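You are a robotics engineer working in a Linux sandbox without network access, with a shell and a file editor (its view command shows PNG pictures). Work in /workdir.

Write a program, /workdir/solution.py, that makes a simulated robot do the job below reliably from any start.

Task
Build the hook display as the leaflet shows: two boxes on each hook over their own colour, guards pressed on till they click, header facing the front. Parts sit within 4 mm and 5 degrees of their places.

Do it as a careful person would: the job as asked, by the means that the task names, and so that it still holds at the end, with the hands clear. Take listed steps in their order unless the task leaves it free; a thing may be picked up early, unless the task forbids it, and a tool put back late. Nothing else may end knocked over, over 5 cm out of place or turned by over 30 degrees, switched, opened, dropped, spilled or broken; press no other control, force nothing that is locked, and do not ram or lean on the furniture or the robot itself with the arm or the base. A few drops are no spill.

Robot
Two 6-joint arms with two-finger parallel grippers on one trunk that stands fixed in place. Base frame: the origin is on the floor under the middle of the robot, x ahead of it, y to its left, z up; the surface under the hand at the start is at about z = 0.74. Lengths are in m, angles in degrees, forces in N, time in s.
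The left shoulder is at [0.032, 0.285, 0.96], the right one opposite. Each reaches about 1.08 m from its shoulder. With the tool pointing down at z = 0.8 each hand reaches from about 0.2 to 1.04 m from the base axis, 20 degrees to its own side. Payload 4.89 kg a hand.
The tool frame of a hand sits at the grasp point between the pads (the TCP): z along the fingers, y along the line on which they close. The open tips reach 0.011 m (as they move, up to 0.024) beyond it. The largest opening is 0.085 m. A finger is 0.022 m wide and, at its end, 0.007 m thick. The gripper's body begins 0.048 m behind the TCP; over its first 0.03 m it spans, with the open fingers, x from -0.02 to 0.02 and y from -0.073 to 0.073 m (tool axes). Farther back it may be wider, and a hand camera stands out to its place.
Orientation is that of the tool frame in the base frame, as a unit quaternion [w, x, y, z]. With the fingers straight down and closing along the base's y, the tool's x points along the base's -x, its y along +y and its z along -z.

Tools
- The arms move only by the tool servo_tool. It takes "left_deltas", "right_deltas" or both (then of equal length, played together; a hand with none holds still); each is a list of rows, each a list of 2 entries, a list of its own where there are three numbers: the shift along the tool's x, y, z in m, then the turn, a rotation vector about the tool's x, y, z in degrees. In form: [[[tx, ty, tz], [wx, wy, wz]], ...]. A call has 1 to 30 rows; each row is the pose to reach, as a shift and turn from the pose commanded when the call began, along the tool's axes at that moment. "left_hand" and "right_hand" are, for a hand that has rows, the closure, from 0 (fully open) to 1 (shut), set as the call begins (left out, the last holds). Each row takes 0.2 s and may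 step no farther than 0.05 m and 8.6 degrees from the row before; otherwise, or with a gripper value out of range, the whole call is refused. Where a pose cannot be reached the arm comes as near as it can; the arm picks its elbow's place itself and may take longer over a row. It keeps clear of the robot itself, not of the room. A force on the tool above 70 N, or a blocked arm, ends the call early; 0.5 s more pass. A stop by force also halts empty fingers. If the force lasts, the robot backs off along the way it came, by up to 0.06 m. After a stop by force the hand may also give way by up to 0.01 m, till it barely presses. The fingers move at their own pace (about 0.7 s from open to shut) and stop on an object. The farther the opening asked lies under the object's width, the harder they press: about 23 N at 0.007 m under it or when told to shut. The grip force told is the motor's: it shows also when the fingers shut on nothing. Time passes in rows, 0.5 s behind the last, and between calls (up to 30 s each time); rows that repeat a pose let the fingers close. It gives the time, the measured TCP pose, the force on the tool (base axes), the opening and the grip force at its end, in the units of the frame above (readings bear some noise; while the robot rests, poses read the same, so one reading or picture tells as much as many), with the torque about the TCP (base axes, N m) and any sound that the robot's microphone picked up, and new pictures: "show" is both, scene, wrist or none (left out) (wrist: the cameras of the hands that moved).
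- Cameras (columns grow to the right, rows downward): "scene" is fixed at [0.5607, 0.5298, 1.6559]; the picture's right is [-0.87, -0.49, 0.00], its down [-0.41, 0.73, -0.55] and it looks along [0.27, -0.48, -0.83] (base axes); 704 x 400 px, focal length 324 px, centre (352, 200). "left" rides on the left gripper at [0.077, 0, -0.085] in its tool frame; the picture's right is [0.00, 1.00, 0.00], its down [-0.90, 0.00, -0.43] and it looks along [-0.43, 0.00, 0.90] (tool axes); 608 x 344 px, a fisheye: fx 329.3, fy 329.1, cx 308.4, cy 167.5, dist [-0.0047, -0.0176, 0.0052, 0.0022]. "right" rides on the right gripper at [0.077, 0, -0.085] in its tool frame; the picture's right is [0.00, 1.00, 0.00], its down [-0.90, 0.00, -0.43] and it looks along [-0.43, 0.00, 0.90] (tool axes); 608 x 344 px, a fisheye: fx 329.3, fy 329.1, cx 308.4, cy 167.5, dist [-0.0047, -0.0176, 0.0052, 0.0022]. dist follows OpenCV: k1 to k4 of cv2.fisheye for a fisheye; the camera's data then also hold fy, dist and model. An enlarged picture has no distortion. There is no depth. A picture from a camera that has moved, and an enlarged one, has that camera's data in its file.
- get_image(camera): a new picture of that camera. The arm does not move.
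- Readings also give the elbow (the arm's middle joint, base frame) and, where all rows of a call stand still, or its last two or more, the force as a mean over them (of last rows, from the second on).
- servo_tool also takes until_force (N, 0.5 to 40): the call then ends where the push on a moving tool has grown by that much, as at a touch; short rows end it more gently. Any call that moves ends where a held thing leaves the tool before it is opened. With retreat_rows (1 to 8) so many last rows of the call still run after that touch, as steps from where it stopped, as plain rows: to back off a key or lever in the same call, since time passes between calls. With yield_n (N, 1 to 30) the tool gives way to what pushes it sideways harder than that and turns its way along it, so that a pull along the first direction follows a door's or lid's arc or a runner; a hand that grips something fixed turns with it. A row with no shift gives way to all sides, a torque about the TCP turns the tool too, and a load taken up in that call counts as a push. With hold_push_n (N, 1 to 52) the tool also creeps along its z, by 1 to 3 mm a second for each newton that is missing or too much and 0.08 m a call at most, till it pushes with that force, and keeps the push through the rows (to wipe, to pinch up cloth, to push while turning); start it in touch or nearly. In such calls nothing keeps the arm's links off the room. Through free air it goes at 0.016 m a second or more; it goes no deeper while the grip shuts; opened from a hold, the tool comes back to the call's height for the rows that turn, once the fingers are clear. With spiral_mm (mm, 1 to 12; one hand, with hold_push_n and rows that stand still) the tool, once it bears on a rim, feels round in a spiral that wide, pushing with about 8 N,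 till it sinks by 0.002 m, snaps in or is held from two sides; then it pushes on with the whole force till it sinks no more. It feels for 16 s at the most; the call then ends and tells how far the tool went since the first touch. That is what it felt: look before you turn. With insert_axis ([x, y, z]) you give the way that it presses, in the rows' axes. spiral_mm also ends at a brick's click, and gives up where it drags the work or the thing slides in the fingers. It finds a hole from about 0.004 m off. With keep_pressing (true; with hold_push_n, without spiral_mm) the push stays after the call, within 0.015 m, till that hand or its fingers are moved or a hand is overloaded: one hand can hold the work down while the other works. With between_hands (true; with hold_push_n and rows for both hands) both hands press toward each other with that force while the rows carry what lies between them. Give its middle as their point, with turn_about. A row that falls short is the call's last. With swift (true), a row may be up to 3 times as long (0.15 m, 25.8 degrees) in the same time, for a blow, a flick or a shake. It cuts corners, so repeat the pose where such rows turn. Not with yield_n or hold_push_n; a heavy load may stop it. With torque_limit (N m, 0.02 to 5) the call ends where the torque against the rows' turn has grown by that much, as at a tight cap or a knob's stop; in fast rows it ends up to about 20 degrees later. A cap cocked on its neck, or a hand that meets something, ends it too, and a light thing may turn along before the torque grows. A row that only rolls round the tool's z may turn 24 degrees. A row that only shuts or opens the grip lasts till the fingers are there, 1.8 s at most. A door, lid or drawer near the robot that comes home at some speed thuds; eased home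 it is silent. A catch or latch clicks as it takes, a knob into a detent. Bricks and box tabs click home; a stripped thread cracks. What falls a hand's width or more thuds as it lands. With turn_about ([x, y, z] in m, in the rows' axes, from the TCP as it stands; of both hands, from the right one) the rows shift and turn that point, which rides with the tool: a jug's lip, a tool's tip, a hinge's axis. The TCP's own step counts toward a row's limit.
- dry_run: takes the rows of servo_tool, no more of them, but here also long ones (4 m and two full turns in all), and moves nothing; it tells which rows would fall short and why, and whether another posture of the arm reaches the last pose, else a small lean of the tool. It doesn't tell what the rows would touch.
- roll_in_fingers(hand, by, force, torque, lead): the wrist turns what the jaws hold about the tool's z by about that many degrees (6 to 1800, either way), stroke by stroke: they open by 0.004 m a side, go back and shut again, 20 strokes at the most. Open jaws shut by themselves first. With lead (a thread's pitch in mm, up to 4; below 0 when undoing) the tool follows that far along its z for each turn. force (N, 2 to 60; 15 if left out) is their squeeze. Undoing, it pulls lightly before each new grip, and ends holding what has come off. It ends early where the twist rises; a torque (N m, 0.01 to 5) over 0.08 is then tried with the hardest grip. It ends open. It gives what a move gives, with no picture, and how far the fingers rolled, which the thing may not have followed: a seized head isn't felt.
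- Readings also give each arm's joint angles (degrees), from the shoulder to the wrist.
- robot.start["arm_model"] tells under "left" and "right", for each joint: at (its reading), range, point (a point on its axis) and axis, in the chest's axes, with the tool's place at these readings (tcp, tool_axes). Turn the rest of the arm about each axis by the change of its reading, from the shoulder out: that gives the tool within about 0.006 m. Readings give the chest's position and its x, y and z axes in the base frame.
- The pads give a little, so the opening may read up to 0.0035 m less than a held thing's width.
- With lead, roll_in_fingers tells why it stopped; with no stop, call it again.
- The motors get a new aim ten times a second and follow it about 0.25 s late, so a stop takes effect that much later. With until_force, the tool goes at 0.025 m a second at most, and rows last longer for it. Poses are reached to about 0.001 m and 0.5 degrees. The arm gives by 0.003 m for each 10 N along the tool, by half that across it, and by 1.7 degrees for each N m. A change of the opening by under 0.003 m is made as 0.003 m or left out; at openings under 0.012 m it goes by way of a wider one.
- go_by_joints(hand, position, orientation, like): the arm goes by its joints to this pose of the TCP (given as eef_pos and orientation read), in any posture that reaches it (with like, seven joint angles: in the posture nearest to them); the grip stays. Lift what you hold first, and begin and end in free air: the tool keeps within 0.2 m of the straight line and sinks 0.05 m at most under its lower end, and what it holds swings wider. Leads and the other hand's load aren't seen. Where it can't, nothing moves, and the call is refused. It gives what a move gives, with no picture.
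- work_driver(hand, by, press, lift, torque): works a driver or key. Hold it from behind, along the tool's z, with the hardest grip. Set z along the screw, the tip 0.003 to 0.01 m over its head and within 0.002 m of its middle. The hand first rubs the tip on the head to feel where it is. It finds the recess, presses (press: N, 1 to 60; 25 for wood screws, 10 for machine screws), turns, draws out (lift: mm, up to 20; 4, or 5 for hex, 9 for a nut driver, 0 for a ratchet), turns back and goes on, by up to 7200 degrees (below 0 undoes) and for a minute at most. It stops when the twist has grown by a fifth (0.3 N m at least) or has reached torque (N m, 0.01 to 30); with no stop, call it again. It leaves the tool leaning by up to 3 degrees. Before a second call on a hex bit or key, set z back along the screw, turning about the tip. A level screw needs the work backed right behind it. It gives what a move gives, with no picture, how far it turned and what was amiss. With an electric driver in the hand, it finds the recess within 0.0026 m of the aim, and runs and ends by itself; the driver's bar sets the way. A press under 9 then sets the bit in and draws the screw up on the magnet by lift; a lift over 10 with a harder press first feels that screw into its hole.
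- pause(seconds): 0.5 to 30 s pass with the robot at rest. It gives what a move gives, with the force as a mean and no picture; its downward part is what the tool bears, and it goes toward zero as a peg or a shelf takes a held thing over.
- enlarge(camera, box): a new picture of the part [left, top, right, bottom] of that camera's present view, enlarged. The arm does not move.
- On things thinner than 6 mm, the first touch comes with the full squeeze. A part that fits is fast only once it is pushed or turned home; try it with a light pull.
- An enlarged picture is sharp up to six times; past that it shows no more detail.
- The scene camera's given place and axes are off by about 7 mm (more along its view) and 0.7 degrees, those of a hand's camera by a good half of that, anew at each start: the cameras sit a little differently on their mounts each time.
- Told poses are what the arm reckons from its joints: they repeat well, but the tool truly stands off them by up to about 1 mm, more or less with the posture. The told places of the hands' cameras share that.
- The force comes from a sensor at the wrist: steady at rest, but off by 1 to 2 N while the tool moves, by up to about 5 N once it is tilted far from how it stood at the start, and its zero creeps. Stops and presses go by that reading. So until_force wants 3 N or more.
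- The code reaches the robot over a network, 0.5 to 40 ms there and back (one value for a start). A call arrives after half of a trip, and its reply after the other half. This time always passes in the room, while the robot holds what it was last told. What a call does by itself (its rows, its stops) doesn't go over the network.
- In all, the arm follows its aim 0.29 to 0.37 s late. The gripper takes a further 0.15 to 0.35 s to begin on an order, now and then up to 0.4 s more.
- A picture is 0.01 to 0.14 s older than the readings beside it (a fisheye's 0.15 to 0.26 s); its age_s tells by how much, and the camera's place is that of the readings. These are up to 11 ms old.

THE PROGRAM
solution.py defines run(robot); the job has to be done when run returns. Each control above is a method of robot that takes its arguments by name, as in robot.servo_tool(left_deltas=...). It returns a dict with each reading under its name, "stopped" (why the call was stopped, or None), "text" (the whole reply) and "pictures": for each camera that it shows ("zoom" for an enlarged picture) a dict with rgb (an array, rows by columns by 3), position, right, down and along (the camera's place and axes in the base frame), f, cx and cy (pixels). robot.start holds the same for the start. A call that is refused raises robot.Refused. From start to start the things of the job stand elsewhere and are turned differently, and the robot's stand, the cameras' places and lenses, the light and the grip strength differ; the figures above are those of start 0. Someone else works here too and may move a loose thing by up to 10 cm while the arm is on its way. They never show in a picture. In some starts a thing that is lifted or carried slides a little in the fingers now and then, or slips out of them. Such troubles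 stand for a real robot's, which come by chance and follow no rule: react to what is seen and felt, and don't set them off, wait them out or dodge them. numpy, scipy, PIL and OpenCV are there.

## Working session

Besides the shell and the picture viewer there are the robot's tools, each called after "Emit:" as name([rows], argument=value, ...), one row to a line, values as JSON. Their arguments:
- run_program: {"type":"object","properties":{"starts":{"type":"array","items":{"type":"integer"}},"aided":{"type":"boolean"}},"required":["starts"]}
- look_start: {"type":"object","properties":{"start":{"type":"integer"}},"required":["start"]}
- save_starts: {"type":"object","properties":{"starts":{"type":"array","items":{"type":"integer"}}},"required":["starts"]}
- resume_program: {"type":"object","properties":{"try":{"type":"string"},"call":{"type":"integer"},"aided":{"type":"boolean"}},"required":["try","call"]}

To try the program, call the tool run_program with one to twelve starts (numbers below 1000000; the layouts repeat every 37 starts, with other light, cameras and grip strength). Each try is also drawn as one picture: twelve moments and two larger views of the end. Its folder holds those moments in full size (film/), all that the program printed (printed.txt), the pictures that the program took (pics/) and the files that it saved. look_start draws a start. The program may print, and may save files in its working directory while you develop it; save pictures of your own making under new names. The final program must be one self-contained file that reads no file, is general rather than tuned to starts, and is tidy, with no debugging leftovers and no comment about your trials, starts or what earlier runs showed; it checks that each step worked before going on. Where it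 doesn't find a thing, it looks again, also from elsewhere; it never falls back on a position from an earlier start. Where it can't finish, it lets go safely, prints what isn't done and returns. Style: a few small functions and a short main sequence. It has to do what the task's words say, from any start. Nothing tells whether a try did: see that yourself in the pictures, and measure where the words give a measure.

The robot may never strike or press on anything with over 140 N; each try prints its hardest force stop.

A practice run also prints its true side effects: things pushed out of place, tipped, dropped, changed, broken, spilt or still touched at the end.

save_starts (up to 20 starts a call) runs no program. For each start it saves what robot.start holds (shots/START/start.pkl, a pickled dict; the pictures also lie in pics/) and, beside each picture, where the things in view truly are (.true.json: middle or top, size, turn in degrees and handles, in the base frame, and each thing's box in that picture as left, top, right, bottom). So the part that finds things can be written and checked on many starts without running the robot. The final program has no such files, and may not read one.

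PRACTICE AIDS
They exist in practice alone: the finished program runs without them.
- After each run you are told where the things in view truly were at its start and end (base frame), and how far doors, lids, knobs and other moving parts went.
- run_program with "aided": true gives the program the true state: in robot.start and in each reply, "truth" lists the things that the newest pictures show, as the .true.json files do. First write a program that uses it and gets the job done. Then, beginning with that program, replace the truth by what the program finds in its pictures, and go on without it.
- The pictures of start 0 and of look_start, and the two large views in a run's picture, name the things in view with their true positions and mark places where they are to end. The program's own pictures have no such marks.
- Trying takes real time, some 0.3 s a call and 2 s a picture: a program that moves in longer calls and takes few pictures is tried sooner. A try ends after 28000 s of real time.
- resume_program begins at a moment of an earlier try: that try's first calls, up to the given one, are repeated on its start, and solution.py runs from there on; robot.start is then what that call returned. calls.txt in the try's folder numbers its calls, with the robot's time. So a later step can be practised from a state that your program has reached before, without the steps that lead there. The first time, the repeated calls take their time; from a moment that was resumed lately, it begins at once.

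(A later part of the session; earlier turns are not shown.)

```bash
cd /workdir && cat src/d_vision.py
```

```text
# ---------------------------------------------------------------- seeing

#            hue (degrees), saturation, brightness
COLOURS = {'red': ((-18, 11), (0.38, 1), (0.1, 1)), 'orange': ((15, 30), (0.58, 1), (0.2, 1)),
           'wood': ((26, 40), (0.3, 0.62), (0.15, 1)), 'yellow': ((38, 56), (0.5, 1), (0.15, 1)),
           'teal': ((170, 199), (0.33, 1), (0.1, 1)), 'blue': ((208, 228), (0.46, 1), (0.08, 1)),
           'dark': ((-30, 330), (0, 0.5), (0, 0.48)), 'any': ((-30, 330), (0, 1), (0, 1))}
DIRECTIONS = 12


def sample(image, pixels):
    """Interpolated values of an image at an (n, m, 2) array of pixel positions."""
    return cv2.remap(image, pixels.astype(np.float32), None, cv2.INTER_LINEAR)


def white_balance(rgb):
    """Gains that take out a camera's colour cast, from a picture that shows mostly the pale table."""
    pale = (rgb[..., 1] > np.median(rgb[..., 1])) & (rgb.min(2) > 0.7 * rgb.max(2))
    table = np.median(rgb[pale], axis=0)
    return (np.array([1, 1, 0.925]) * table[1] / table).astype(np.float32)


class View:
    """A picture from a hand's camera, with its edges and colours."""

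    def __init__(self, picture, arm, robot_body):
        self.arm = arm
        self.robot_body = robot_body[norm(robot_body[:, :3, 3] - picture['position'], axis=1) > 0.045]
        self.f, self.middle = picture['f'], np.array([picture['cx'], picture['cy']]) - 0.5
        self.told = camera_pose(picture)
        rgb = cv2.GaussianBlur(np.asarray(picture['rgb'], np.float32) / 255, (0, 0), 0.9)
        if arm.white_balance is None:
            arm.white_balance = white_balance(rgb)
        rgb = np.minimum(rgb * arm.white_balance, 1)
        self.size = np.array(rgb.shape[1::-1])
        self.hsv = cv2.cvtColor(rgb, cv2.COLOR_RGB2HSV)
        self.hsv[..., 0] = (self.hsv[..., 0] + 30) % 360 - 30
        self.lab = cv2.cvtColor(rgb, cv2.COLOR_RGB2LAB)
        dx, dy = (cv2.Sobel(self.lab, cv2.CV_32F, *order, scale=1 / 8) for order in ((1, 0), (0, 1)))
        xx, xy, yy = (dx * dx).sum(2), (dx * dy).sum(2), (dy * dy).sum(2)
        angle = np.arctan2(2 * xy, xx - yy) / 2
        strength = np.sqrt((xx + yy + np.hypot(xx - yy, 2 * xy)) / 2)
        self.noise = max(0.2, float(np.percentile(strength, 40)))
        slopes = [(100 * strength * f(angle)).astype(np.int16) for f in (np.cos, np.sin)]
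        self.edges = cv2.Canny(*slopes, 250 * self.noise, 450 * self.noise, L2gradient=True) > 0
        self.edge_direction = (angle / np.pi + 0.5) * DIRECTIONS
        self.distances = {}

    def camera(self, mount_error=None):
        error = self.arm.mount_error if mount_error is None else mount_error
        return self.told @ pose(error[:3], error[3:])

    def project(self, points, mount_error=None):
        """Pixel positions of points, and the size of a pixel at each of them."""
        local = apply(inv(self.camera(mount_error)), points)
        scale = np.maximum(local[..., 2], 0.01) / self.f
        return local[..., :2] / scale[..., None] + self.middle, scale

    def sees(self, points, cuboids):
        """Which points are in the picture and hidden neither by the robot nor by the cuboids."""
        pixels, _ = self.project(points)
        seen = np.all((pixels > 3) & (pixels < self.size - 4), axis=1)
        seen[seen] = ~behind(self.camera()[:3, 3], points[seen], np.concatenate([self.robot_body, cuboids])).any(0)
        return seen

    def mask(self, colour):
        return cv2.inRange(self.hsv, *np.array(COLOURS[colour], float).T).astype(np.float32) / 255

    def edge_distances(self, colour):
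        """For each direction, every pixel's distance to the nearest such edge beside that colour."""
        if colour not in self.distances:
            near = cv2.dilate(cv2.medianBlur(self.mask(colour), 3), np.ones((5, 5))) > 0
            maps = []
            for k in range(DIRECTIONS):
                aligned = np.abs((self.edge_direction - k + DIRECTIONS / 2) % DIRECTIONS - DIRECTIONS / 2) < 1.2
                maps.append(cv2.distanceTransform((~(self.edges & near & aligned)).astype(np.uint8), cv2.DIST_L2, 3))
            self.distances[colour] = np.minimum(maps, 255).astype(np.uint8)
        return self.distances[colour]


def visible_samples(kind, place, view, others):
    """The edge samples of a part that this view shows."""
    eye = apply(inv(place), view.camera()[:3, 3])
    samples = np.flatnonzero(kind.showing(eye, slice(None)))
    own = behind(eye, kind.points[samples], kind.cuboids) & (np.arange(len(kind.cuboids))[:, None] != kind.part[samples])
    samples = samples[~own.any(0)]
    return samples[view.sees(apply(place, kind.points[samples]), others)]


def likeness(kind, places, sights, width):
    """For each candidate pose, the share of the part's edges that the pictures show, to within width."""
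    hits, total = np.zeros(len(places)), np.zeros(len(places))
    for view, samples in sights:
        local = (inv(view.camera()) @ places).astype(np.float32)
        points = apply(local, kind.points[samples].astype(np.float32))
        tangents = kind.tangents[samples].astype(np.float32) @ local[:, :3, :3].swapaxes(1, 2)
        depth = np.maximum(points[..., 2], 0.01)
        x, y = points[..., 0] / depth, points[..., 1] / depth
        angle = np.arctan2(tangents[..., 1] - y * tangents[..., 2], tangents[..., 0] - x * tangents[..., 2])
        u, v = (np.rint(c * view.f + m).astype(int) for c, m in zip((x, y), view.middle))
        shown = kind.showing(inv(local)[:, :3, 3], samples) & (u >= 0) & (u < view.size[0]) & (v >= 0) & (v < view.size[1])
        direction = np.rint(angle * (DIRECTIONS / np.pi)).astype(int) % DIRECTIONS
        distance = view.edge_distances(kind.colour)[direction, v * shown, u * shown]
        hits += (shown * np.maximum(0, 1 - (distance / (width * view.f / depth + 1.5)) ** 2)).sum(1)
        total += shown.sum(1)
    return hits / (total + 3)


def nudged(place, steps, frame):
    """The pose after small shifts along the axes of a frame and turns about them."""
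    return frame @ pose(steps[..., :3], steps[..., 3:]) @ inv(frame) @ place


def freedom(x=0.0, y=0.0, z=0.0, about_x=0.0, about_y=0.0, about_z=0.0):
    """How far a pose may be off, in millimetres and degrees."""
    return np.concatenate([np.array([x, y, z]) * MM, np.radians([about_x, about_y, about_z])]) + 1e-6


def search(kind, place, views, others, spread, frame, tries=300):
    """The step from this pose that fits the pictures best, by a shrinking random search."""
    rng = np.random.default_rng(1)
    mean, covariance = np.zeros(6), np.diag(spread ** 2)
    for width in np.geomspace(max(1.5 * MM, 0.7 * spread[:3].max()), 0.8 * MM, 4):
        now = nudged(place, mean, frame)
        sights = [(view, visible_samples(kind, now, view, others)[:110]) for view in views]
        for _ in range(2):
            steps = np.vstack([mean, rng.multivariate_normal(mean, covariance, tries)])
            scores = likeness(kind, nudged(place, steps, frame), sights, width) - 0.004 * ((steps / spread) ** 2).sum(1)
            best = steps[np.argsort(-scores)[:tries // 15]]
            mean, covariance = best[:3].mean(0), 0.25 * covariance + 0.9 * np.cov(best.T)
    return mean


def matches(kind, place, view, others, reach):
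    """Pairs the part's visible edge samples with the nearest strong edges across them in the picture."""
    samples = visible_samples(kind, place, view, others)
    if len(samples) < 3:
        return None
    points = kind.points[samples]
    pixels, scale = view.project(apply(place, points))
    along = unit(view.project(apply(place, points + MM * kind.tangents[samples]))[0] - pixels)
    across = along[:, ::-1] * [1, -1]
    offsets = np.linspace(-1, 1, 25) * (reach / scale[:, None] + 2)
    line = pixels[:, None] + offsets[..., None] * across[:, None]
    slope = norm(sum(sample(view.lab, line + (0.7 * across + t * along)[:, None])
                     - sample(view.lab, line - (0.7 * across - t * along)[:, None]) for t in (-1, 0, 1)), axis=-1) / 4.2
    peaks = (slope[:, 1:-1] > slope[:, :-2]) & (slope[:, 1:-1] >= slope[:, 2:]) & (slope[:, 1:-1] > 2.5 * view.noise)
    rank = peaks * np.sqrt(slope[:, 1:-1]) * np.exp(-1.2 * np.linspace(-1, 1, 25)[1:-1] ** 2)
    rows = np.flatnonzero(peaks.any(1))
    best = rank[rows].argmax(1) + 1
    left, top, right = (slope[rows, best + k] for k in (-1, 0, 1))
    offset = offsets[rows, best] + (offsets[rows, 1] - offsets[rows, 0]) * (right - left) / (2 * (2 * top - left - right))
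    weight = across[rows] / np.hypot(0.6, 0.25 * MM / scale[rows, None])
    return view, points[rows], pixels[rows] + offset[:, None] * across[rows], weight


def misfit(pairs, place, mount_error=None):
    """Robust residuals of matched edge samples."""
    view, points, pixels, weight = pairs
    error = ((view.project(apply(place, points), mount_error)[0] - pixels) * weight).sum(1)
    return 0.5 * np.sign(error) * np.sqrt(np.log1p(error ** 2))


def refine(kind, place, views, others, spread, frame, step=0.0):
    """Fits a pose to the edges with sub-pixel precision, starting with a step that makes it nearly right."""
    step = step / spread
    for reach in (1.6 * MM, 0.9 * MM):
        now = nudged(place, step * spread, frame)
        found = [pairs for view in views if (pairs := matches(kind, now, view, others, reach))]
        step = least_squares(lambda s: np.concatenate(
            [s] + [misfit(pairs, nudged(place, s * spread, frame)) for pairs in found]), step, max_nfev=12).x
    return nudged(place, step * spread, frame)


def quality(kind, place, views, others):
    """The share of the part's visible edges that are found just where they should be."""
    sights = [(view, visible_samples(kind, place, view, others)) for view in views]
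    return likeness(kind, place[None], sights, 0.8 * MM)[0]


def fit(kind, place, views, others, spread, frame=None):
    """The best pose near this one and its quality. The spread is about the part's centre, or in the given frame."""
    frame = pose(apply(place, kind.centre)) if frame is None else frame
    place = refine(kind, place, views, others, spread, frame, search(kind, place, views, others, spread, frame))
    return place, quality(kind, place, views, others)


def calibrate(arms, foot, views, others):
    """Fits the foot's pose and how each hand's camera sits on its mount to pictures of the foot."""
    spread = np.concatenate([freedom(30, 30, about_z=10)] + [freedom(4, 4, 6, 0.4, 0.4, 0.4)] * len(arms))
    start, found = foot.pose, []

    def unpack(values):
        steps = (values * spread).reshape(-1, 6)
        return nudged(start, steps[0], start), dict(zip(arms, steps[1:]))

    def residuals(values):
        place, errors = unpack(values)
        return np.concatenate([values] + [misfit(pairs, place, errors[pairs[0].arm]) for pairs in found])

    for view in views:
        seen, score = fit(FOOT, start, [view], others, freedom(7, 7, 6, 0.5, 0.5, 1))
        if score > 0.4:
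            found.append(matches(FOOT, seen, view, others, MM))
    values = least_squares(residuals, np.concatenate([np.zeros(6)] + [arm.mount_error for arm in arms]) / spread).x
    foot.pose, errors = unpack(values)
    for arm in arms:
        arm.mount_error = errors[arm]
    return len(found)


ON_TABLE = freedom(5, 5, about_z=7)
ASKEW = freedom(5, 5, 5, 9, 9, 9)


def promising(kind, spots, views, others):
    """The spots that show the part's colour, or edges if it has none, in most of the views that see them."""
    def signs(view):
        if kind.colour == 'any':
            return cv2.dilate(view.edges.astype(np.float32), np.ones((29, 29)))
        return cv2.dilate(cv2.medianBlur(view.mask(kind.colour), 3), np.ones((9, 9)))

    hits = np.array([sample(signs(view), view.project(spots)[0][None])[0] > 0.5 for view in views])
    chosen = np.flatnonzero(hits.any(0))
    seen = np.array([view.sees(spots[chosen], others) for view in views])
    return chosen[(hits[:, chosen] & seen).sum(0) > 0.6 * seen.sum(0) + 0.3]


def guesses(kind, spots, views, others, postures, yaws):
    """Poses on the spots that roughly fit the pictures, the best first and no two alike."""
    found = []
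    for posture in postures:
        chosen = spots[promising(kind, spots + apply(posture, kind.centre), views, others)]
        upright = abs(posture[2, 2]) > 0.99
        turns = turn(Z, [yaw for yaw in yaws if not upright or yaw < 360 / len(kind.twins)]) @ posture
        for cell in np.unique(chosen[:, :2] // 0.08, axis=0):
            near = chosen[np.all(chosen[:, :2] // 0.08 == cell, axis=1)]
            centres = near + apply(posture, kind.centre)
            sights = [(view, np.arange(min(150, len(kind.points)))) for view in views
                      if view.sees(centres, others).mean() > 0.4]
            places = (pose(near)[:, None] @ turns).reshape(-1, 4, 4)
            scores = likeness(kind, places, sights, 5 * MM) * len(sights) / (len(sights) + 0.2)
            found += [(scores[i], places[i]) for i in np.argsort(-scores)[:40]]
    best = []
    for score, place in sorted(found, key=lambda item: -item[0]):
        if len(best) < 12 and not any(alike(kind, place, other, 0.02, 25) for other in best):
            best.append(place)
    return best


def alike(kind, A, B, distance, angle):
    """Whether two poses of a part are within a distance and an angle of each other, allowing for its symmetry."""
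    if norm(apply(A, kind.centre) - apply(B, kind.centre)) > distance:
        return False
    return np.degrees(norm(rotvec_of(inv(A) @ B @ kind.twins), axis=1).min()) < angle + 180 / 24 * (len(kind.twins) > 2)


def find(kind, spots, views, others, count=1, postures=None, yaws=range(0, 360, 12), spreads=(ON_TABLE,)):
    """Up to count things of a kind that lie on the spots, the surest first. Each further spread has to fit better."""
    rough = guesses(kind, spots, views, others, postures or kind.postures, yaws)
    fitted = [(place, score - 0.1 * rank) for rank, spread in enumerate(spreads) for guess in rough[:3 + 3 * count]
              for place, score in [fit(kind, guess, views, others, spread)]]
    found = []
    for place, score in sorted(fitted, key=lambda item: -item[1]):
        if len(found) < count and score > kind.least and clearance(place @ kind.cuboids, others) > -5 * MM:
            found.append(Thing(kind, place))
            others = np.concatenate([others, place @ kind.cuboids])
    return found


def spots_in(frame, x0, x1, y0, y1, step=6):
    """A grid of points on the table, with limits in millimetres from a frame."""
    x, y = np.meshgrid(np.arange(x0, x1, step), np.arange(y0, y1, step))
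    return apply(frame, np.stack([x.ravel(), y.ravel(), np.zeros(x.size)], 1) * MM)
```

```bash
cd /workdir && cat src/e_world.py src/f_grips.py
```

```text
# ---------------------------------------------------------------- the workplace

NOTHING = np.zeros((0, 4, 4))
UNSEEN = np.array([block(500, 1500, -1500, 1500, 600, 945), block(1050, 1500, -400, 600, 600, 1060)])
TABLE_AND_WALL = [block(-200, 500, -600, 600, -60, -8), block(500, 700, -1400, 1200, -60, 900)]
SIDE_BENCH_AND_SHELVES = [block(-1200, 500, -1400, -590, -700, 15), block(-1200, 0, -1400, -760, 0, 330),
                          block(-900, 500, 850, 1200, -700, 900)]
ROOM = np.array(TABLE_AND_WALL + SIDE_BENCH_AND_SHELVES)
LEAFLET_STAND = block(-8, 25, -230, 230, -10, 320)
VIEWPOINTS = np.array(list(itertools.product(range(-180, 180, 15), (10, 22, 34, 46, 58, 70), (0, 180))))


def viewpoint(distance, azimuth, tilt, roll):
    """The pose of a camera that looks down at the origin, tilted toward an azimuth, past the tips of its fingers."""
    sight = turn(Z, azimuth) @ turn(Y, -tilt) @ POINT_DOWN @ turn(Z, roll)
    return sight @ pose(-distance * Z) @ turn(Y, -10) @ turn(Z, 90)


class World:
    """The two arms, and the things on the table as far as they are known."""

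    def __init__(self, robot):
        self.robot = robot
        self.arms = [Arm(robot, name) for name in ('left', 'right')]
        self.arms[0].other, self.arms[1].other = self.arms[::-1]
        self.things, self.lost = [], []
        self.failures = collections.Counter()
        self.far_directions = itertools.cycle([((10, 22), (58, 31), (-25, 35)), ((-60, 30), (100, 30), (25, 46))])
        self.close_directions = itertools.cycle([((10, 22), (70, 46)), ((-40, 34), (110, 34)), ((30, 58), (160, 22))])
        self.furniture = UNSEEN
        self.table = pose([0.85, -0.1, TABLE])

    def all(self, kind):
        return [thing for thing in self.things if thing.kind is kind]

    def solids(self, *left_out):
        return np.concatenate([NOTHING] + [thing.cuboids() for thing in self.things if thing not in left_out])

    def obstacles(self, *left_out):
        return np.concatenate([self.furniture, self.solids(*left_out)])

    def in_the_way(self, arm):
        """The other arm, with a margin round it."""
        body = arm.other.body()
        body[:, :3, :3] *= 1 + 0.012 / norm(body[:, :3, :3], axis=1, keepdims=True)
        return body

    def route(self, arm, goal):
        load = arm.grasp @ arm.held.kind.cuboids if arm.held else None
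        obstacles = np.concatenate([self.obstacles(arm.held), self.in_the_way(arm)])
        return arm.route(arm.aim, goal, arm.gap, obstacles, load)

    def set_gap(self, arm, gap):
        """Opens or shuts empty fingers, provided that they have room for it where they are."""
        rooms = (arm.room(arm.aim, g, self.obstacles(), reserve=0) for g in np.linspace(gap, arm.gap, 3, endpoint=False))
        if abs(arm.gap - gap) > 2 * MM and min(rooms) > 4 * MM:
            arm.set_gap(gap)

    def move(self, arm, goal, onward=()):
        """Takes an arm to a pose, after parking the other arm if that blocks the way there or onward."""
        clear = arm.room_along([goal, *onward], WIDEST, self.in_the_way(arm)) > -0.002
        way = clear and self.route(arm, goal)
        if not way and not arm.other.held:
            self.park(arm.other)
            way = self.route(arm, goal)
        if not way:
            raise Trouble(f'the {arm.name} arm has no free way')
        arm.go(way)

    def park(self, arm):
        """Takes an empty hand home. If it is hemmed in, it first feels its way back and up."""
        for _ in range(3):
            if way := self.route(arm, arm.home):
                return arm.go(way)
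            arm.follow([shift(z=20) @ arm.aim @ shift(z=-25)], step=0.005, until_force=8)
        raise Trouble(f'the {arm.name} arm has no free way back')

    def picture(self, arm, points=None):
        """A picture from where the arm stands, enlarged to the points if there are any."""
        centre, half = np.array([304, 130]), 240
        if points is not None:
            local = apply(inv(arm.tool @ arm.mount), points)
            radius = norm(local[:, :2], axis=1, keepdims=True) + 1e-9
            pixels = arm.lens['f'] * np.arctan2(radius, local[:, 2:]) * local[:, :2] / radius + [arm.lens['cx'], arm.lens['cy']]
            centre = np.clip((pixels.min(0) + pixels.max(0)) / 2, [150, 40], [458, 304])
            half = np.clip(np.abs(pixels - centre).max() + 20, 70, 240)
        box = np.clip([centre - [half, 40], centre + [half, 40]], 0, [608, 344]).astype(int)
        picture = self.robot.enlarge(camera=arm.name, box=box.ravel().tolist())['pictures']['zoom']
        return View(dict(picture, position=apply(arm.tool, CAMERA_PLACE)), arm, np.concatenate([a.body() for a in self.arms]))

    def aim_camera(self, arm, points, hiding, distance, inward, tilt, roll=0, keep_off=NOTHING):
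        """Brings a camera to where it sees the points, as nearly as it can from the direction asked."""
        target = (points.min(0) + points.max(0)) / 2
        cameras = pose(target) @ viewpoint(distance, *VIEWPOINTS.T)
        tools = cameras @ inv(arm.mount)
        hiding = np.concatenate([hiding, arm.other.body()])
        hidden = np.repeat([behind(T[:3, 3], points, hiding).any(0).mean() for T in cameras[::2]], 2)
        off = norm(cameras[:, :3, 3] - target - viewpoint(distance, -arm.side * inward, tilt, roll)[:3, 3], axis=1) / distance
        costs = off + 2 * hidden + 0.5 * (VIEWPOINTS[:, 2] != roll)
        obstacles = np.concatenate([self.obstacles(), self.in_the_way(arm), keep_off])
        self.set_gap(arm, 0)
        free = (T for T in tools[np.argsort(costs)] if arm.room(T, arm.gap, obstacles) > 0.018)
        for T in itertools.islice(free, 6):
            if way := self.route(arm, T):
                arm.go(way)
                return self.set_gap(arm, 0)
        raise Trouble(f'the {arm.name} camera cannot get to a place to look from')

    def look_round(self, points, distance, directions):
        """Pictures of the points from each hand in turn."""
        views = []
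        for arm in self.arms[::-1]:
            self.park(arm.other)
            for direction in directions:
                self.aim_camera(arm, points, self.solids(), distance, *direction)
                views.append(self.picture(arm, points))
        return views

    def relocate(self, thing, place):
        """Notes a thing's new pose. What is built on the foot or the panel moves with it."""
        if thing.on_display and thing.kind in (FOOT, PANEL):
            for rider in self.things:
                if rider.on_display and rider is not thing and rider.kind is not FOOT:
                    rider.pose = place @ inv(thing.pose) @ rider.pose
        thing.pose = place

    def refit(self, thing, views, spread, frame=None, least=None):
        """Fits a thing to the pictures, and tells whether it is there."""
        place, score = fit(thing.kind, thing.pose, views, self.solids(thing), spread, frame)
        there = score > (least or thing.kind.least)
        if there:
            self.relocate(thing, place)
        return there

    def forget(self, thing):
        self.things.remove(thing)
        self.lost.append(thing)

    def lacks(self, kind):
        """How many parts of a kind are not accounted for."""
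        return STOCK[kind] - len(self.all(kind))

    def missing(self, view, *left_out):
        """The things on the table that should show plainly in a picture and do not."""
        gone = []
        for thing in self.things:
            if thing not in left_out and thing.kind.colour != 'any' and (thing.kind is FOOT or not thing.on_display):
                samples = visible_samples(thing.kind, thing.pose, view, self.solids(thing))
                plain = len(samples) > 0.25 * len(thing.kind.points)
                if plain and likeness(thing.kind, thing.pose[None], [(view, samples)], 2.5 * MM)[0] < 0.3:
                    gone.append(thing)
        return gone


# ---------------------------------------------------------------- taking stock

STOCK = {HOLDER: 1, REST: 1, PANEL: 1, HEADER: 1, **{kind: 2 for kind in BOXES.values()}, GUARD: 3, HOOK: 3}
SEATS = {PANEL: (HOLDER, [shift(z=6)]), HOOK: (REST, [shift(11, y, 59) for y in (-50, 0, 50)])}
IN_A_SEAT = freedom(2, 3, 1, 1, 2, 2)


def overviews(world):
    """Pictures of each half of the table, from well above anything that may stand on it."""
    views, directions = [], next(world.far_directions)
    for arm in world.arms:
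        world.park(arm.other)
        half = apply(world.table, np.array([[0.03, 0.21 * arm.side, 0]]))
        for inward, tilt in directions:
            world.aim_camera(arm, half, NOTHING, 0.45, inward, tilt, keep_off=UNSEEN[:1])
            views.append(world.picture(arm))
    return views


def find_foot(world):
    """Looks for the foot, which gives the table's frame."""
    left, right = world.arms
    for arm, inward, tilt in ((right, 10, 25), (left, 25, 25), (right, 50, 35), (left, 60, 35)):
        world.park(arm.other)
        world.aim_camera(arm, world.table[None, :3, 3], NOTHING, 0.45, inward, tilt)
        spots = spots_in(world.table, -170, 170, -250, 250, 8)
        for foot in find(FOOT, spots, [world.picture(arm)], NOTHING, yaws=range(-10, 11, 5)):
            world.table = pose(foot.pose[:3, 3])
            foot.on_display = True
            world.things.append(foot)
            return foot
    raise Trouble('the foot is not to be seen')


def find_leaflet(world, views):
    spots = spots_in(world.table, 160, 400, -300, 400, 8)
    for leaflet in find(LEAFLET, spots, views, world.solids(), postures=[turn(Y, 30)], yaws=(-6, 0, 6)):
        world.furniture = np.concatenate([world.table @ ROOM, [leaflet.pose @ LEAFLET_STAND]])
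        return
    world.furniture = np.concatenate([world.table @ ROOM, [world.table @ block(210, 500, -200, 450, 0, 290)]])


def find_in_seats(world, kind, views):
    """Looks for the panel in its holder, or for hooks on their rest."""
    stand, seats = SEATS[kind]
    for holder, seat in itertools.product(world.all(stand), seats):
        thing = Thing(kind, holder.pose @ seat)
        taken = any(alike(kind, thing.pose, other.pose, 0.02, 180) for other in world.all(kind))
        if not taken and world.lacks(kind) and world.refit(thing, views, IN_A_SEAT, thing.centred()):
            world.things.append(thing)


def turn_print_forward(world, header, views):
    """Sets the header's frame so that its printed face is the front."""
    band = np.array([(0, y, z) for y in range(-95, 96, 3) for z in range(30, 49, 3)]) * MM
    evidence = 0.0
    for view in views:
        eye = apply(inv(header.pose), view.camera()[:3, 3])
        points = apply(header.pose, band + np.sign(eye[0]) * 2 * MM * X)
        points = points[view.sees(points, world.solids(header))]
        if len(points) > 0.3 * len(band) and abs(unit(eye)[0]) > 0.2:
            lightness = sample(view.lab, view.project(points)[0][None])[0, :, 0]
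            pale = np.mean(lightness > np.percentile(lightness, 20) + 12)
            evidence -= eye[0] / norm(eye) * len(points) / len(band) * np.clip(pale - 0.1, -0.1, 0.1)
    if evidence < 0:
        header.pose = header.pose @ turn(Z, 180)
    return evidence


def find_parts(world, views, spots, spreads=(ON_TABLE,)):
    """Searches these spots of the table, and the foot's plate where it covers them, for whatever is lacking."""
    on_plate = np.abs(apply(inv(world.all(FOOT)[0].cuboids()[0]), spots)[:, :2]).max(1) < 1
    spots = spots + np.outer(on_plate, 16 * MM * Z)
    for kind in STOCK:
        if kind in SEATS:
            find_in_seats(world, kind, views)
        if world.lacks(kind):
            found = find(kind, spots, views, world.solids(), world.lacks(kind), spreads=spreads)
            world.things += found
            if kind is HEADER and found:
                turn_print_forward(world, found[0], views)


def label_colours(foot, views):
    """The colour of the label under each hook."""
    frame = np.concatenate([rectangle(25.5, 59.5) * [1, share, 1] for share in np.linspace(0, 1, 8)])

    def shown(colour, label):
        return sum(sample(view.mask(colour), view.project(apply(foot.pose @ label, frame))[0][None]).sum() for view in views)

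    table = {(colour, i): shown(colour, label) for colour in BOXES for i, label in enumerate(LABELS)}
    return max(itertools.permutations(BOXES), key=lambda order: sum(table[colour, i] for i, colour in enumerate(order)))


def whole_table(world):
    return spots_in(world.table, -200, 330, -560, 560)


def survey(world):
    """Finds everything, calibrates the hands' cameras on the foot and reads its labels."""
    foot = find_foot(world)
    views = overviews(world)
    calibrate(world.arms, foot, views, NOTHING)
    find_leaflet(world, views)
    find_parts(world, views, whole_table(world))
    labels = apply(foot.pose, slab(-78, -20, -128, 128, 16, 17))
    close_ups = world.look_round(labels, 0.24, ((25, 35), (60, 35), (40, 15, 180)))
    calibrate(world.arms, foot, views + close_ups, world.solids(foot))
    for thing in world.things:
        if thing is not foot:
            world.refit(thing, views, freedom(2, 2, about_z=1.5))
    return foot, label_colours(foot, close_ups)


def check_things(world, views):
    """Follows the foot if it has moved, and forgets the loose things that are not where they were."""
    foot, display = world.all(FOOT)[0], [thing for thing in world.things if thing.on_display]
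    if not world.refit(foot, views, ON_TABLE, least=0.7):
        spots = spots_in(foot.pose, -130, 130, -130, 130, 8)
        for found in find(FOOT, spots, views, world.solids(*display), yaws=range(-45, 46, 5)):
            world.relocate(foot, found.pose)
    for thing in [thing for thing in world.things if thing not in display]:
        if thing.dropped or not world.refit(thing, views, ON_TABLE):
            world.forget(thing)


def search_table(world, views):
    """Searches for whatever is lacking: all over the table, and from nearby where it was last known to be."""
    find_parts(world, views, whole_table(world))
    for thing in world.lost[::-1]:
        if world.lacks(thing.kind):
            below = pose([*thing.centre()[:2], TABLE])
            area = spots_in(below, -130, 131, -130, 131, 52)
            nearby = world.look_round(area, 0.3, next(world.close_directions))
            find_parts(world, nearby, spots_in(below, -150, 150, -150, 150), (ON_TABLE, ASKEW))
    world.lost = [thing for thing in world.lost if world.lacks(thing.kind)]


# ---------------------------------------------------------------- choosing grips

@dataclasses.dataclass(eq=False)
class Grip:
    """A way to hold a part: the tool's pose in the part's frame once it is held, and as it arrives to take it."""
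    held: np.ndarray
    taken: np.ndarray
    width: float
    opening: float
    cover: float
    cost: float


Plan = collections.namedtuple('Plan', 'cost arm thing grip take grasp twin')
HOVER, RETREAT = shift(z=-70), shift(z=-55)
SAFE = 0.7 * MM
EASY, AWKWARD = 4, 10


def grips(point, across, width, opening, depth, leans, aside=0, banks=(0,), skews=(0,), cost=0.0):
    """Tool poses in a part's frame that close on a point (millimetres), with the fingers closing along across.

    The tool leans from straight above by each of the leans, the first being the best, and the point lies depth ahead
    of the TCP. A bank turns it round a rod. With a skew it arrives out of line, and the part tips into line as it closes.
    """
    found = []
    for (rank, lean), roll, bank, skew in itertools.product(enumerate(leans), (0, 180), banks, skews):
        frame = shift(*point) @ turn(Z, 90 * (across is X)) @ turn(X, bank)
        tool = turn(Y, -lean) @ POINT_DOWN @ shift(-aside, 0, -depth) @ turn(Z, roll)
        found.append(Grip(frame @ tool, frame @ turn(X, skew) @ tool, width * MM, (opening + abs(skew) // 2) * MM,
                          fingertip(width * MM) - depth * MM, cost + 0.15 * rank + abs(bank) / 40 + abs(skew) / 12 + 0.4 * (roll and across is Y)))
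    return found


BOX_GRIPS = (grips((-3, 0, 54), Y, 50, 68, 12, (35, 45, 25, 55, 65)) + grips((-3, 0, 54), Y, 50, 60, 12, (35, 45, 25), cost=1)
             + grips((0, 0, 56), X, 22, 40, 12, (0, 25, -25, 50, -50, 70, -70), cost=2)
             + grips((0, 0, 83), Y, 44, 56, 16, (20, 30, 10, 40), cost=2.5))
GRIPS = {
    PANEL: [grip for y in (-38, 38) for grip in grips((3, y, 165), Y, 26, 44, 13.5, (45, 55, 35, 65, 75), aside=12.2)],
    HOOK: grips((-34, 0, -31), Y, 5, 22, 14, (25, 40, 10, 55, 75), banks=range(-160, 181, 20)),
    GUARD: grips((0, 0, 12), Y, 18, 40, 19, (-30, -45, -20, -60, -120, -135)),
    HEADER: [grip for y in (0, 40, -40, 80, -80) for grip in grips(
        (0, y, 43), X, 4, 28, 12, (25, -25, 0, 45, -45, 62, -62), skews=(0, 14, -14, 26, -26, 38, -38), cost=abs(y) / 80)],
    **{kind: BOX_GRIPS for kind in BOXES.values()}}
BACKSTOPS = {kind: [grip for point in points for grip in grips(point, Y, 0, 0, 11, (12, 20, 28, 36), 12.3, (0, 15, -15, 30, -30))]
             for kind, points in ((HOOK, [(6.5, 0, 0)]), (PANEL, [(3, 38, 179), (3, -38, 179)]))}


def tightness(room):
    return (4 * MM / room) ** 2


def alternatives(kind):
    """The turns after which a part is just as before. The header's two faces differ."""
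    return kind.twins[:1] if kind is HEADER else kind.twins


def takes(arm, thing, grip, obstacles):
    """The ways in which an arm can come to hold a thing by a grip, as (cost, tool pose, the thing's pose in the tool)."""
    floor = apply(thing.pose, thing.kind.hull.points)[:, 2].min() + 1.5 * MM
    found = []
    for twin in alternatives(thing.kind):
        T = thing.pose @ twin @ grip.taken
        if T[2, 2] > -0.2 or arm.joints(T) is None:
            continue
        lowest = min(corners(T @ hand_cuboids(gap)[:12])[:, 2].min() for gap in (grip.width, grip.opening))
        back = pose(min(0, (lowest - floor) / -T[2, 2]) * Z)
        if -back[2, 3] > grip.cover - 3 * MM:
            continue
        T = T @ back
        room = min(arm.room_along([T, T @ HOVER], grip.opening, obstacles), arm.room(T, grip.width, obstacles))
        if room > SAFE and clearance(T @ hand_cuboids(grip.opening), thing.cuboids()) > 0:
            found.append((tightness(room) - 100 * back[2, 3], T, inv(grip.held @ back)))
    return found


def deliveries(arm, kind, grip, way, obstacles):
    """The ways in which an arm can take a part along these poses and let go, as (cost, twin, last tool pose)."""
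    found = []
    for twin in alternatives(kind):
        tools = [T @ twin @ grip.held for T in way[::-1]]
        if tools[0][2, 2] < 0.1 and (room := arm.room_along([tools[0], tools[0] @ RETREAT], letting_go(grip), obstacles)) > SAFE:
            room = min(room, arm.room_along(tools, grip.width, obstacles))
            if room > SAFE:
                found.append((tightness(room), twin, tools[0]))
    return found


def letting_go(grip):
    return grip.width + 11 * MM


def best_plan(world, things, way):
    """The best way to pick up one of the things and take it along these poses, or None.

    Things near the display go first, since it hems them in as it grows.
    """
    best, kind = None, things[0].kind
    round_the_place = world.obstacles(*things[:len(things) == 1])
    distances = [norm(thing.centre()[:2] - way[-1][:2, 3]) for thing in things]
    for grip, arm in itertools.product(sorted(GRIPS[kind], key=lambda grip: grip.cost), world.arms):
        if best and best.cost < grip.cost + 0.8:
            break
        ends = deliveries(arm, kind, grip, way, round_the_place)
        for thing, distance in zip(things, distances) if ends else ():
            for (cost, T, grasp), (more, twin, end) in itertools.product(takes(arm, thing, grip, world.obstacles(thing)), ends):
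                turning, reaching_across = np.abs(arm.joints(T) - arm.joints(end)).sum(), abs(T[1, 3] - arm.base[1])
                total = grip.cost + cost + more + 0.3 * turning + 2 * reaching_across + 6 * (distance - min(distances))
                total += 2 * max(0, world.failures[arm, grip] - 1)
                if not best or total < best.cost:
                    best = Plan(total, arm, thing, grip, T, grasp, twin)
    return best


def free_spots(world, thing):
    """Places on the table with the most room for a thing and the hand, within easy reach and away from the edge."""
    spots = spots_in(world.table, -110, 130, -480, 420, 30)
    reach = norm(thing.kind.hull.max_bound - thing.kind.centre) + 0.06
    obstacles = world.solids(thing)
    room = np.array([clearance(pose(spot)[None] @ block(-1, 1, -1, 1, 0, 200), obstacles, reach) for spot in spots])
    costs = -20 * room + norm(spots - thing.centre(), axis=1) + 3 * np.maximum(0, spots[:, 0] - 0.82)
    chosen = []
    for spot in spots[np.argsort(costs)]:
        if len(chosen) < 3 and all(norm(spot - other) > 0.12 for other in chosen):
            chosen.append(spot)
    return chosen


def lowering(place):
    return [shift(z=25) @ place, place]


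def staging(world, thing, way):
    """A plan to set a thing down elsewhere so that it can be taken anew, and where. It may take more than one."""
    kind, fallback = thing.kind, None
    for spot, posture, yaw in itertools.product(free_spots(world, thing), kind.postures, (0, 180, 45, -45, 90, -90, 135, -135)):
        staged = Thing(kind, pose(spot) @ turn(Z, yaw) @ posture)
        if clearance(staged.cuboids(), world.solids(thing)) > 0.012:
            onward = best_plan(world, [staged], way)
            good = onward and onward.cost < AWKWARD
            if (good or not fallback) and (plan := best_plan(world, [thing], lowering(staged.pose))):
                fallback = plan, staged.pose
                if good:
                    break
    if not fallback:
        raise Trouble(f'there is no grip on the {kind.name}')
    return fallback
```

```bash
cd /workdir && cat src/g_task.py
```

```text
# ---------------------------------------------------------------- handling

IN_THE_FINGERS = freedom(4, 1, 4, 1.2, 5, 1.5)
LIFTS = {PANEL: 0.035, HOOK: 0.045}


def reach(arm, take, grip):
    """Feels forward from a hover to a grip's pose."""
    arm.grip = grip
    if abs(arm.gap - grip.opening) > 2 * MM:
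        arm.set_gap(grip.opening)
    arm.go([take @ shift(z=-45)])
    if arm.follow([take], step=0.005, until_force=9) and apart(arm.tool, take)[0] > 2.5 * MM:
        raise Trouble('the fingers met something on their way')
    arm.follow([take])


def close_on(arm, kind):
    """Shuts the fingers, gently on a carton, and checks that the part is between them."""
    width = arm.grip.width
    arm.set_gap(width - 4 * MM if kind in BOXES.values() else 0)
    if not width - 3.3 * MM < arm.gap < width + 2 * MM:
        raise Trouble(f'the fingers shut at {arm.gap / MM:.1f} mm instead of {width / MM:.0f} mm')


def open_fingers(arm, place=None):
    """Opens a little. With a place, the hand goes there meanwhile."""
    arm.held = None
    arm.servo([arm.aim if place is None else place], max(letting_go(arm.grip), arm.gap + 4 * MM))


def withdraw(arm):
    arm.grip = None
    arm.go([arm.aim @ RETREAT], step=0.012)


def let_go(arm):
    open_fingers(arm)
    withdraw(arm)


def pick_up(world, plan, lift):
    """Takes a last look at a thing from above it, grips it and lifts it."""
    arm, thing = plan.arm, plan.thing
    take = inv(thing.pose) @ plan.take
    if arm.room(plan.take @ HOVER, arm.gap, world.obstacles()) < 5 * MM:
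        world.set_gap(arm, plan.grip.opening)
    world.move(arm, plan.take @ HOVER, [plan.take])
    world.set_gap(arm, max(plan.grip.opening, 0.06))
    view = world.picture(arm)
    if not thing.on_display and not world.refit(thing, [view], freedom(2.5, 2.5, 0.4, 0.5, 0.5, 3)):
        raise Trouble(f'the {thing.kind.name} is not where it was')
    for gone in world.missing(view, thing):
        raise Trouble(f'a {gone.kind.name} is not where it was')
    reach(arm, thing.pose @ take, plan.grip)
    close_on(arm, thing.kind)
    arm.held, arm.grasp, arm.held_gap, arm.taken_from = thing, plan.grasp, arm.gap, arm.tool @ plan.grasp
    arm.go([pose(lift) @ arm.aim], step=0.012)


def carry(arm, places, **options):
    """Moves the held thing through these poses."""
    return arm.follow([place @ inv(arm.grasp) for place in places], **options)


def see_in_hand(world, arm, views):
    """Measures how the held thing sits in the fingers, and tells whether it could."""
    seen = any(world.refit(arm.held, views, scale * IN_THE_FINGERS, arm.tool @ shift(z=12), least)
               for scale, least in ((1, None), (2.5, None), (1, 0.3)))
    arm.grasp = inv(arm.tool) @ arm.held.pose
    return seen


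def set_down(world, arm, place):
    """Lowers the held thing until it stands at this pose, and lets go."""
    if not arm.held.on_display:
        above = pose(LIFTS.get(arm.held.kind, 0.025) * Z) @ place
        world.move(arm, above @ inv(arm.grasp), [place @ inv(arm.grasp)])
        see_in_hand(world, arm, [world.picture(arm, arm.held.outline())])
        carry(arm, [above], step=0.01)
    carry(arm, [place], step=0.004, until_force=7)
    let_go(arm)


def back_up(world, arm, hook):
    """Puts the shut fingers just behind a hook, or else behind a tab near it, where they take the push on its rod."""
    options = [(grip.cost + cost + 80 * abs((inv(hook.pose) @ T)[1, 3]), T, grip)
               for thing in (hook, world.all(PANEL)[0]) for grip in BACKSTOPS[thing.kind]
               for cost, T, _ in takes(arm, thing, grip, np.concatenate([world.obstacles(thing), world.in_the_way(arm)]))]
    if not options:
        raise Trouble('the panel cannot be backed up')
    _, take, grip = min(options, key=lambda option: option[0])
    world.set_gap(arm, 0)
    world.move(arm, take @ RETREAT)
    reach(arm, take, grip)


def free_hands(world):
    """Draws empty hands back from what they were at, and puts a held thing back where it was taken."""
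    for arm in sorted(world.arms, key=lambda arm: arm.held is not None):
        if arm.held:
            set_down(world, arm, arm.taken_from)
        elif arm.grip:
            let_go(arm)


# ---------------------------------------------------------------- the leaflet

class Step:
    """One part's place on the display, and the way there as shifts from it: a hover, further stations and a last push.

    From the last station on, the part stays on the display if it is let go. Boxes work their way forward on the rods
    with each later step, so they are hung a lead of some millimetres to the rear.
    """

    def __init__(self, name, kind, base, offset, stations, lead=0.0):
        self.name, self.kind, self.base, self.offset = name, kind, base, offset
        self.stations, self.lead = stations, lead
        self.thing, self.done, self.clicked = None, False, False

    def goal(self):
        return self.base.thing.pose @ self.offset

    def approach(self):
        """The shifts that are left to go through. A part that sits amiss only has to be lifted a little."""
        stations = self.stations
        if self.thing and self.kind is not GUARD:
            stations = [shift(z=max(0, self.error()[0][2])) @ stations[-2], *stations[-2:]]
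        return shift(x=self.lead) @ np.array(stations)

    def outline(self, thing):
        """Points on a thing, on this place and, for a guard, on its hook."""
        things = [thing, Thing(self.kind, self.goal())] + [self.base.thing] * (self.kind is GUARD)
        return np.concatenate([thing.outline() for thing in things])

    def error(self):
        """How far the part is from its place, in millimetres along the place's axes and in degrees."""
        off = inv(self.goal()) @ self.thing.pose
        tilt = np.degrees(np.arccos(np.clip(off[2, 2], -1, 1)))
        angle = tilt if self.kind is GUARD else np.degrees(norm(rotvec_of(off @ alternatives(self.kind)), axis=1).min())
        return (apply(off, self.kind.centre) - self.kind.centre) / MM, angle

    def fits(self):
        offset, angle = self.error()
        return self.clicked if self.kind is GUARD else norm(offset - np.clip(offset[0], 0, self.lead) * X) < 3.2 and angle < 3.8


def leaflet_stages(foot, colours):
    """The leaflet's steps. Those within a stage may be done in any order.

    The panel leans forward against its stop, so what goes over its top is aimed a little to the rear, where it gives.
    """
    start = Step('foot', FOOT, None, None, [])
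    start.thing, start.done = foot, True
    panel = Step('panel', PANEL, start, shift(40, 0, 16), [shift(z=z) for z in (40, 10, -1.5)])
    hooks = [Step(f'hook over {colour}', HOOK, panel, shift(0, y, 160), [shift(-22, 0, 32)] + [shift(1.3, 0, z) for z in (30, 9, -1.5)])
             for y, colour in zip(HOOK_PLACES, colours)]
    rear, front = ([Step(f'{name} {colour} box', BOXES[colour], hook, shift(x, 0, -115.3),
                         [shift(-110 - x, 0, 4), shift(z=4), shift(z=1.5)], lead) for hook, colour in zip(hooks, colours)]
                   for name, x, lead in (('rear', -27.5, 3.0), ('front', -52, 2.6)))
    guards = [Step(f'guard over {colour}', GUARD, hook, shift(-73, 0, -31) @ turn(Y, -90), [shift(z=24), shift(z=-12)])
              for hook, colour in zip(hooks, colours)]
    header = Step('header', HEADER, panel, shift(z=165), [shift(0.7, 0, z) for z in (24, 7, -1)])
    return [[panel], hooks, rear, front, guards, [header]]


def open_steps(stages):
    """What is left to do in the first stage that is not finished."""
    return next(filter(None, ([step for step in stage if not step.done] for stage in stages)), [])


# ---------------------------------------------------------------- checking the display

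NEAR_ITS_PLACE = freedom(3, 3, 3, 2, 2, 2)
ALONG_THE_ROD = freedom(7, 2, 2, 3, 3, 4)


def register(world, base, views):
    """Fits the foot or the panel to the pictures, and sets each picture right by it. A larger shift has to fit well."""
    spread = freedom(0.6, 0.6, about_y=0.4 * (base.kind is PANEL), about_z=0.25)
    if not any(world.refit(base, views, scale * spread, base.pose, least) for scale, least in ((1, 0.7), (3, 0.7), (8, 0.7), (1, 0.42))):
        raise Trouble(f'the {base.kind.name} is not where it was')
    for view in views:
        seen = refine(base.kind, base.pose, [view], world.solids(base), freedom(1, 1, 1), np.eye(4))
        view.told = base.pose @ inv(seen) @ view.told


def both_views(world, step, thing):
    """A picture of a thing and its place from each hand."""
    views = [world.picture(arm, step.outline(thing)) for arm in world.arms]
    register(world, world.all(FOOT if step.kind is PANEL else PANEL)[0], views)
    return views


def check(world, step, views):
    """Looks at how a step's part sits. It is forgotten if it is not there, and counts as loose if it faces the back."""
    thing = step.thing
    seen = any(world.refit(thing, views, spread) for spread in (NEAR_ITS_PLACE, ALONG_THE_ROD))
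    if seen and step.kind is HEADER:
        turn_print_forward(world, thing, views)
    step.done = step.clicked or seen and step.fits()
    if not step.done and not (seen and step.error()[1] < 30):
        step.thing, thing.on_display = None, False
        if not seen:
            world.forget(thing)


def find_on_the_way(world, step, views):
    """Looks whether a part that is lacking has come to rest in its place or on the last stretch to it."""
    hover = step.stations[0]
    seeds = step.goal() @ between(np.eye(4), hover, np.linspace(0, 0.8, 2 + int(norm(hover[:3, 3]) / 0.015)))
    fitted = [fit(step.kind, seed, views, world.solids(), ALONG_THE_ROD) for seed in seeds]
    new = [(score, i) for i, (place, score) in enumerate(fitted)
           if not any(alike(step.kind, place, other.pose, 0.016, 180) for other in world.all(step.kind))]
    if new and max(new)[0] > step.kind.least + 0.1:
        step.thing = Thing(step.kind, fitted[max(new)[1]][0])
        step.thing.on_display = True
        world.things.append(step.thing)
        check(world, step, views)


def inspect(world, stages):
    """Looks at the display from both sides, and checks every part on it that nothing has been built on."""
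    steps = [step for stage in stages for step in stage]
    foot = world.all(FOOT)[0]
    views = world.look_round(apply(foot.pose, slab(-60, 50, -120, 120, 30, 230)), 0.34, ((70, 58), (20, 34)))
    bases = [step.base for step in steps if step.thing]
    register(world, steps[0].thing if steps[0] in bases else foot, views)
    for step in steps[::-1]:
        if step.thing and step not in bases:
            check(world, step, views)
    for step in open_steps(stages):
        if not step.thing and world.lacks(step.kind):
            find_on_the_way(world, step, views)
    for rear, front in zip(*stages[2:4]):
        boxes = sorted(filter(None, (rear.thing, front.thing)), key=lambda box: -box.pose[0, 3])
        for step, box in itertools.zip_longest((rear, front), boxes):
            step.thing = box
            step.done = box is not None and step.fits()


def recover(world, stages):
    """Frees the hands and finds out how everything stands now."""
    free_hands(world)
    views = overviews(world)
    check_things(world, views)
    inspect(world, stages)
    search_table(world, views)


# ---------------------------------------------------------------- building

PATIENCE, ROUNDS = 16, 70


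def lower_in(world, step, arm, way):
    """Takes the held part from the hover to its seat and opens the fingers, unless it is stopped early on."""
    if not carry(arm, way[:-1], step=0.005, settle=0, until_force=9) or apart(arm.held.pose, way[-2])[0] < 3 * MM:
        carry(arm, way[-1:], step=0.004, until_force=9)
        open_fingers(arm)


def press_home(world, step, arm, way):
    """Presses a guard on until it clicks, against the other hand, and then opens the fingers.

    It is done briskly, since the boxes creep along the rods while a held guard bears on a hook.
    """
    hover = way[0]
    carry(arm, [hover])
    back_up(world, arm.other, step.base.thing)
    resting = arm.force
    for depth, limit in ((18, 8), (29, 50), (33, 50), (36, 50), (39, 50), (42, 50), (44, 50)):
        carry(arm, [hover @ shift(z=-depth)], step=0.006, settle=0)
        step.clicked = 'snap' in arm.heard or 'click' in arm.heard
        if step.clicked or norm(arm.force - resting) > limit or apart(arm.held.pose, hover)[0] > 0.034:
            break
    if step.clicked:
        open_fingers(arm, hover @ shift(z=-24) @ inv(arm.grasp))
    else:
        carry(arm, [hover], step=0.006)
        let_go(arm.other)


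def insert(world, step, plan, stations):
    """Lines the held part up with its place, seen from both hands, and puts it in."""
    arm, seat = plan.arm, press_home if step.kind is GUARD else lower_in
    for miss in ((0, 0), (0, 0), (1, 1), (-1, -1), (1, -1), (-1, 1)):
        tools = step.goal() @ stations @ plan.twin @ inv(arm.grasp)
        busy = np.concatenate([T @ hand_cuboids(letting_go(plan.grip)) for T in (*tools, tools[-1] @ RETREAT)])
        direction = (25, 62) if step.kind is HEADER else (75, 50)
        world.aim_camera(arm.other, step.outline(arm.held), world.solids(arm.held), 0.3, *direction, keep_off=busy)
        if not see_in_hand(world, arm, both_views(world, step, arm.held)):
            raise Trouble(f'the {step.kind.name} does not show in the fingers')
        way = list(step.goal() @ shift(*miss) @ stations @ plan.twin)
        seat(world, step, arm, way)
        if not arm.held:
            return
        print(f'The {step.name} met resistance; lining it up again.')
        carry(arm, [T for T in way[-2::-1] if apart(T, way[0])[0] <= apart(arm.held.pose, way[0])[0]], step=0.008)
    raise Trouble(f'the {step.kind.name} does not go in')


def put_in_place(world, step, plan):
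    """Takes a part to its place, puts it in and looks at how it sits."""
    arm, thing, stations = plan.arm, plan.thing, step.approach()
    if step.thing:
        pick_up(world, plan, step.goal()[:3, 2] * stations[-2, 2, 3])
    else:
        pick_up(world, plan, LIFTS.get(step.kind, 0.02) * Z)
        tools = step.goal() @ stations @ plan.twin @ inv(arm.grasp)
        world.move(arm, tools[0], tools[1:])
    insert(world, step, plan, stations)
    thing.on_display, step.thing = True, thing
    if step.clicked:
        thing.pose = step.goal() @ plan.twin
    withdraw(arm)
    free_hands(world)
    check(world, step, both_views(world, step, thing))
    if not step.thing:
        raise Trouble(f'the {step.kind.name} is not in its place')


def work_on(world, steps):
    """Does whichever of these steps is the easiest, or sets a part down so that it can be taken better."""
    options = []
    for step in steps:
        things = [step.thing] if step.thing else [thing for thing in world.all(step.kind) if not thing.on_display]
        way = [*(step.goal() @ step.approach()[:-1]), step.goal() @ shift(x=step.lead)]
        if things:
            options.append((best_plan(world, things, way), step, things[0], way))
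            if options[-1][0] and options[-1][0].cost < EASY:
                break
    if not options:
        raise Trouble(f'no {steps[0].kind.name} has been found')
    plan, step, thing, way = min(options, key=lambda option: option[0].cost if option[0] else np.inf)
    if plan and (plan.cost < 2 * AWKWARD or step.thing):
        world.failures[plan.arm, plan.grip] += 1
        put_in_place(world, step, plan)
    elif not step.thing:
        plan, place = staging(world, thing, way)
        world.failures[plan.arm, plan.grip] += 1
        pick_up(world, plan, LIFTS.get(step.kind, 0.02) * Z)
        set_down(world, plan.arm, place @ plan.twin)
    else:
        raise Trouble(f'there is no grip on the {step.name}')
    world.failures[plan.arm, plan.grip] -= 1


def build(world, stages):
    """Works through the leaflet until an inspection finds every part in its place, looking again after each setback."""
    setbacks, unsure = 0, False
    for _ in range(ROUNDS):
        try:
            if unsure:
                recover(world, stages)
                unsure = False
            if steps := open_steps(stages):
                work_on(world, steps)
            else:
                for step in itertools.chain(*stages):
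                    step.lead = 0.0
                inspect(world, stages)
                if not open_steps(stages):
                    return
        except (Trouble, world.robot.Refused) as trouble:
            print(f'Setback: {trouble}.')
            setbacks, unsure = setbacks + 1, True
            if setbacks > PATIENCE:
                return


def stand_clear(world):
    """Lets go of everything and takes both hands away."""
    for action in [free_hands] + [lambda world, arm=arm: world.park(arm) for arm in world.arms * 2]:
        try:
            action(world)
        except (Trouble, world.robot.Refused) as trouble:
            print(f'While standing clear: {trouble}.')


def run(robot):
    world = World(robot)
    try:
        stages = leaflet_stages(*survey(world))
        build(world, stages)
        undone = [step.name for stage in stages for step in stage if not step.done]
    except (Trouble, robot.Refused) as trouble:
        undone = [f'the whole display, as {trouble}']
    stand_clear(world)
    print('Not done: ' + ', '.join(undone) if undone else 'The display is built.')
```

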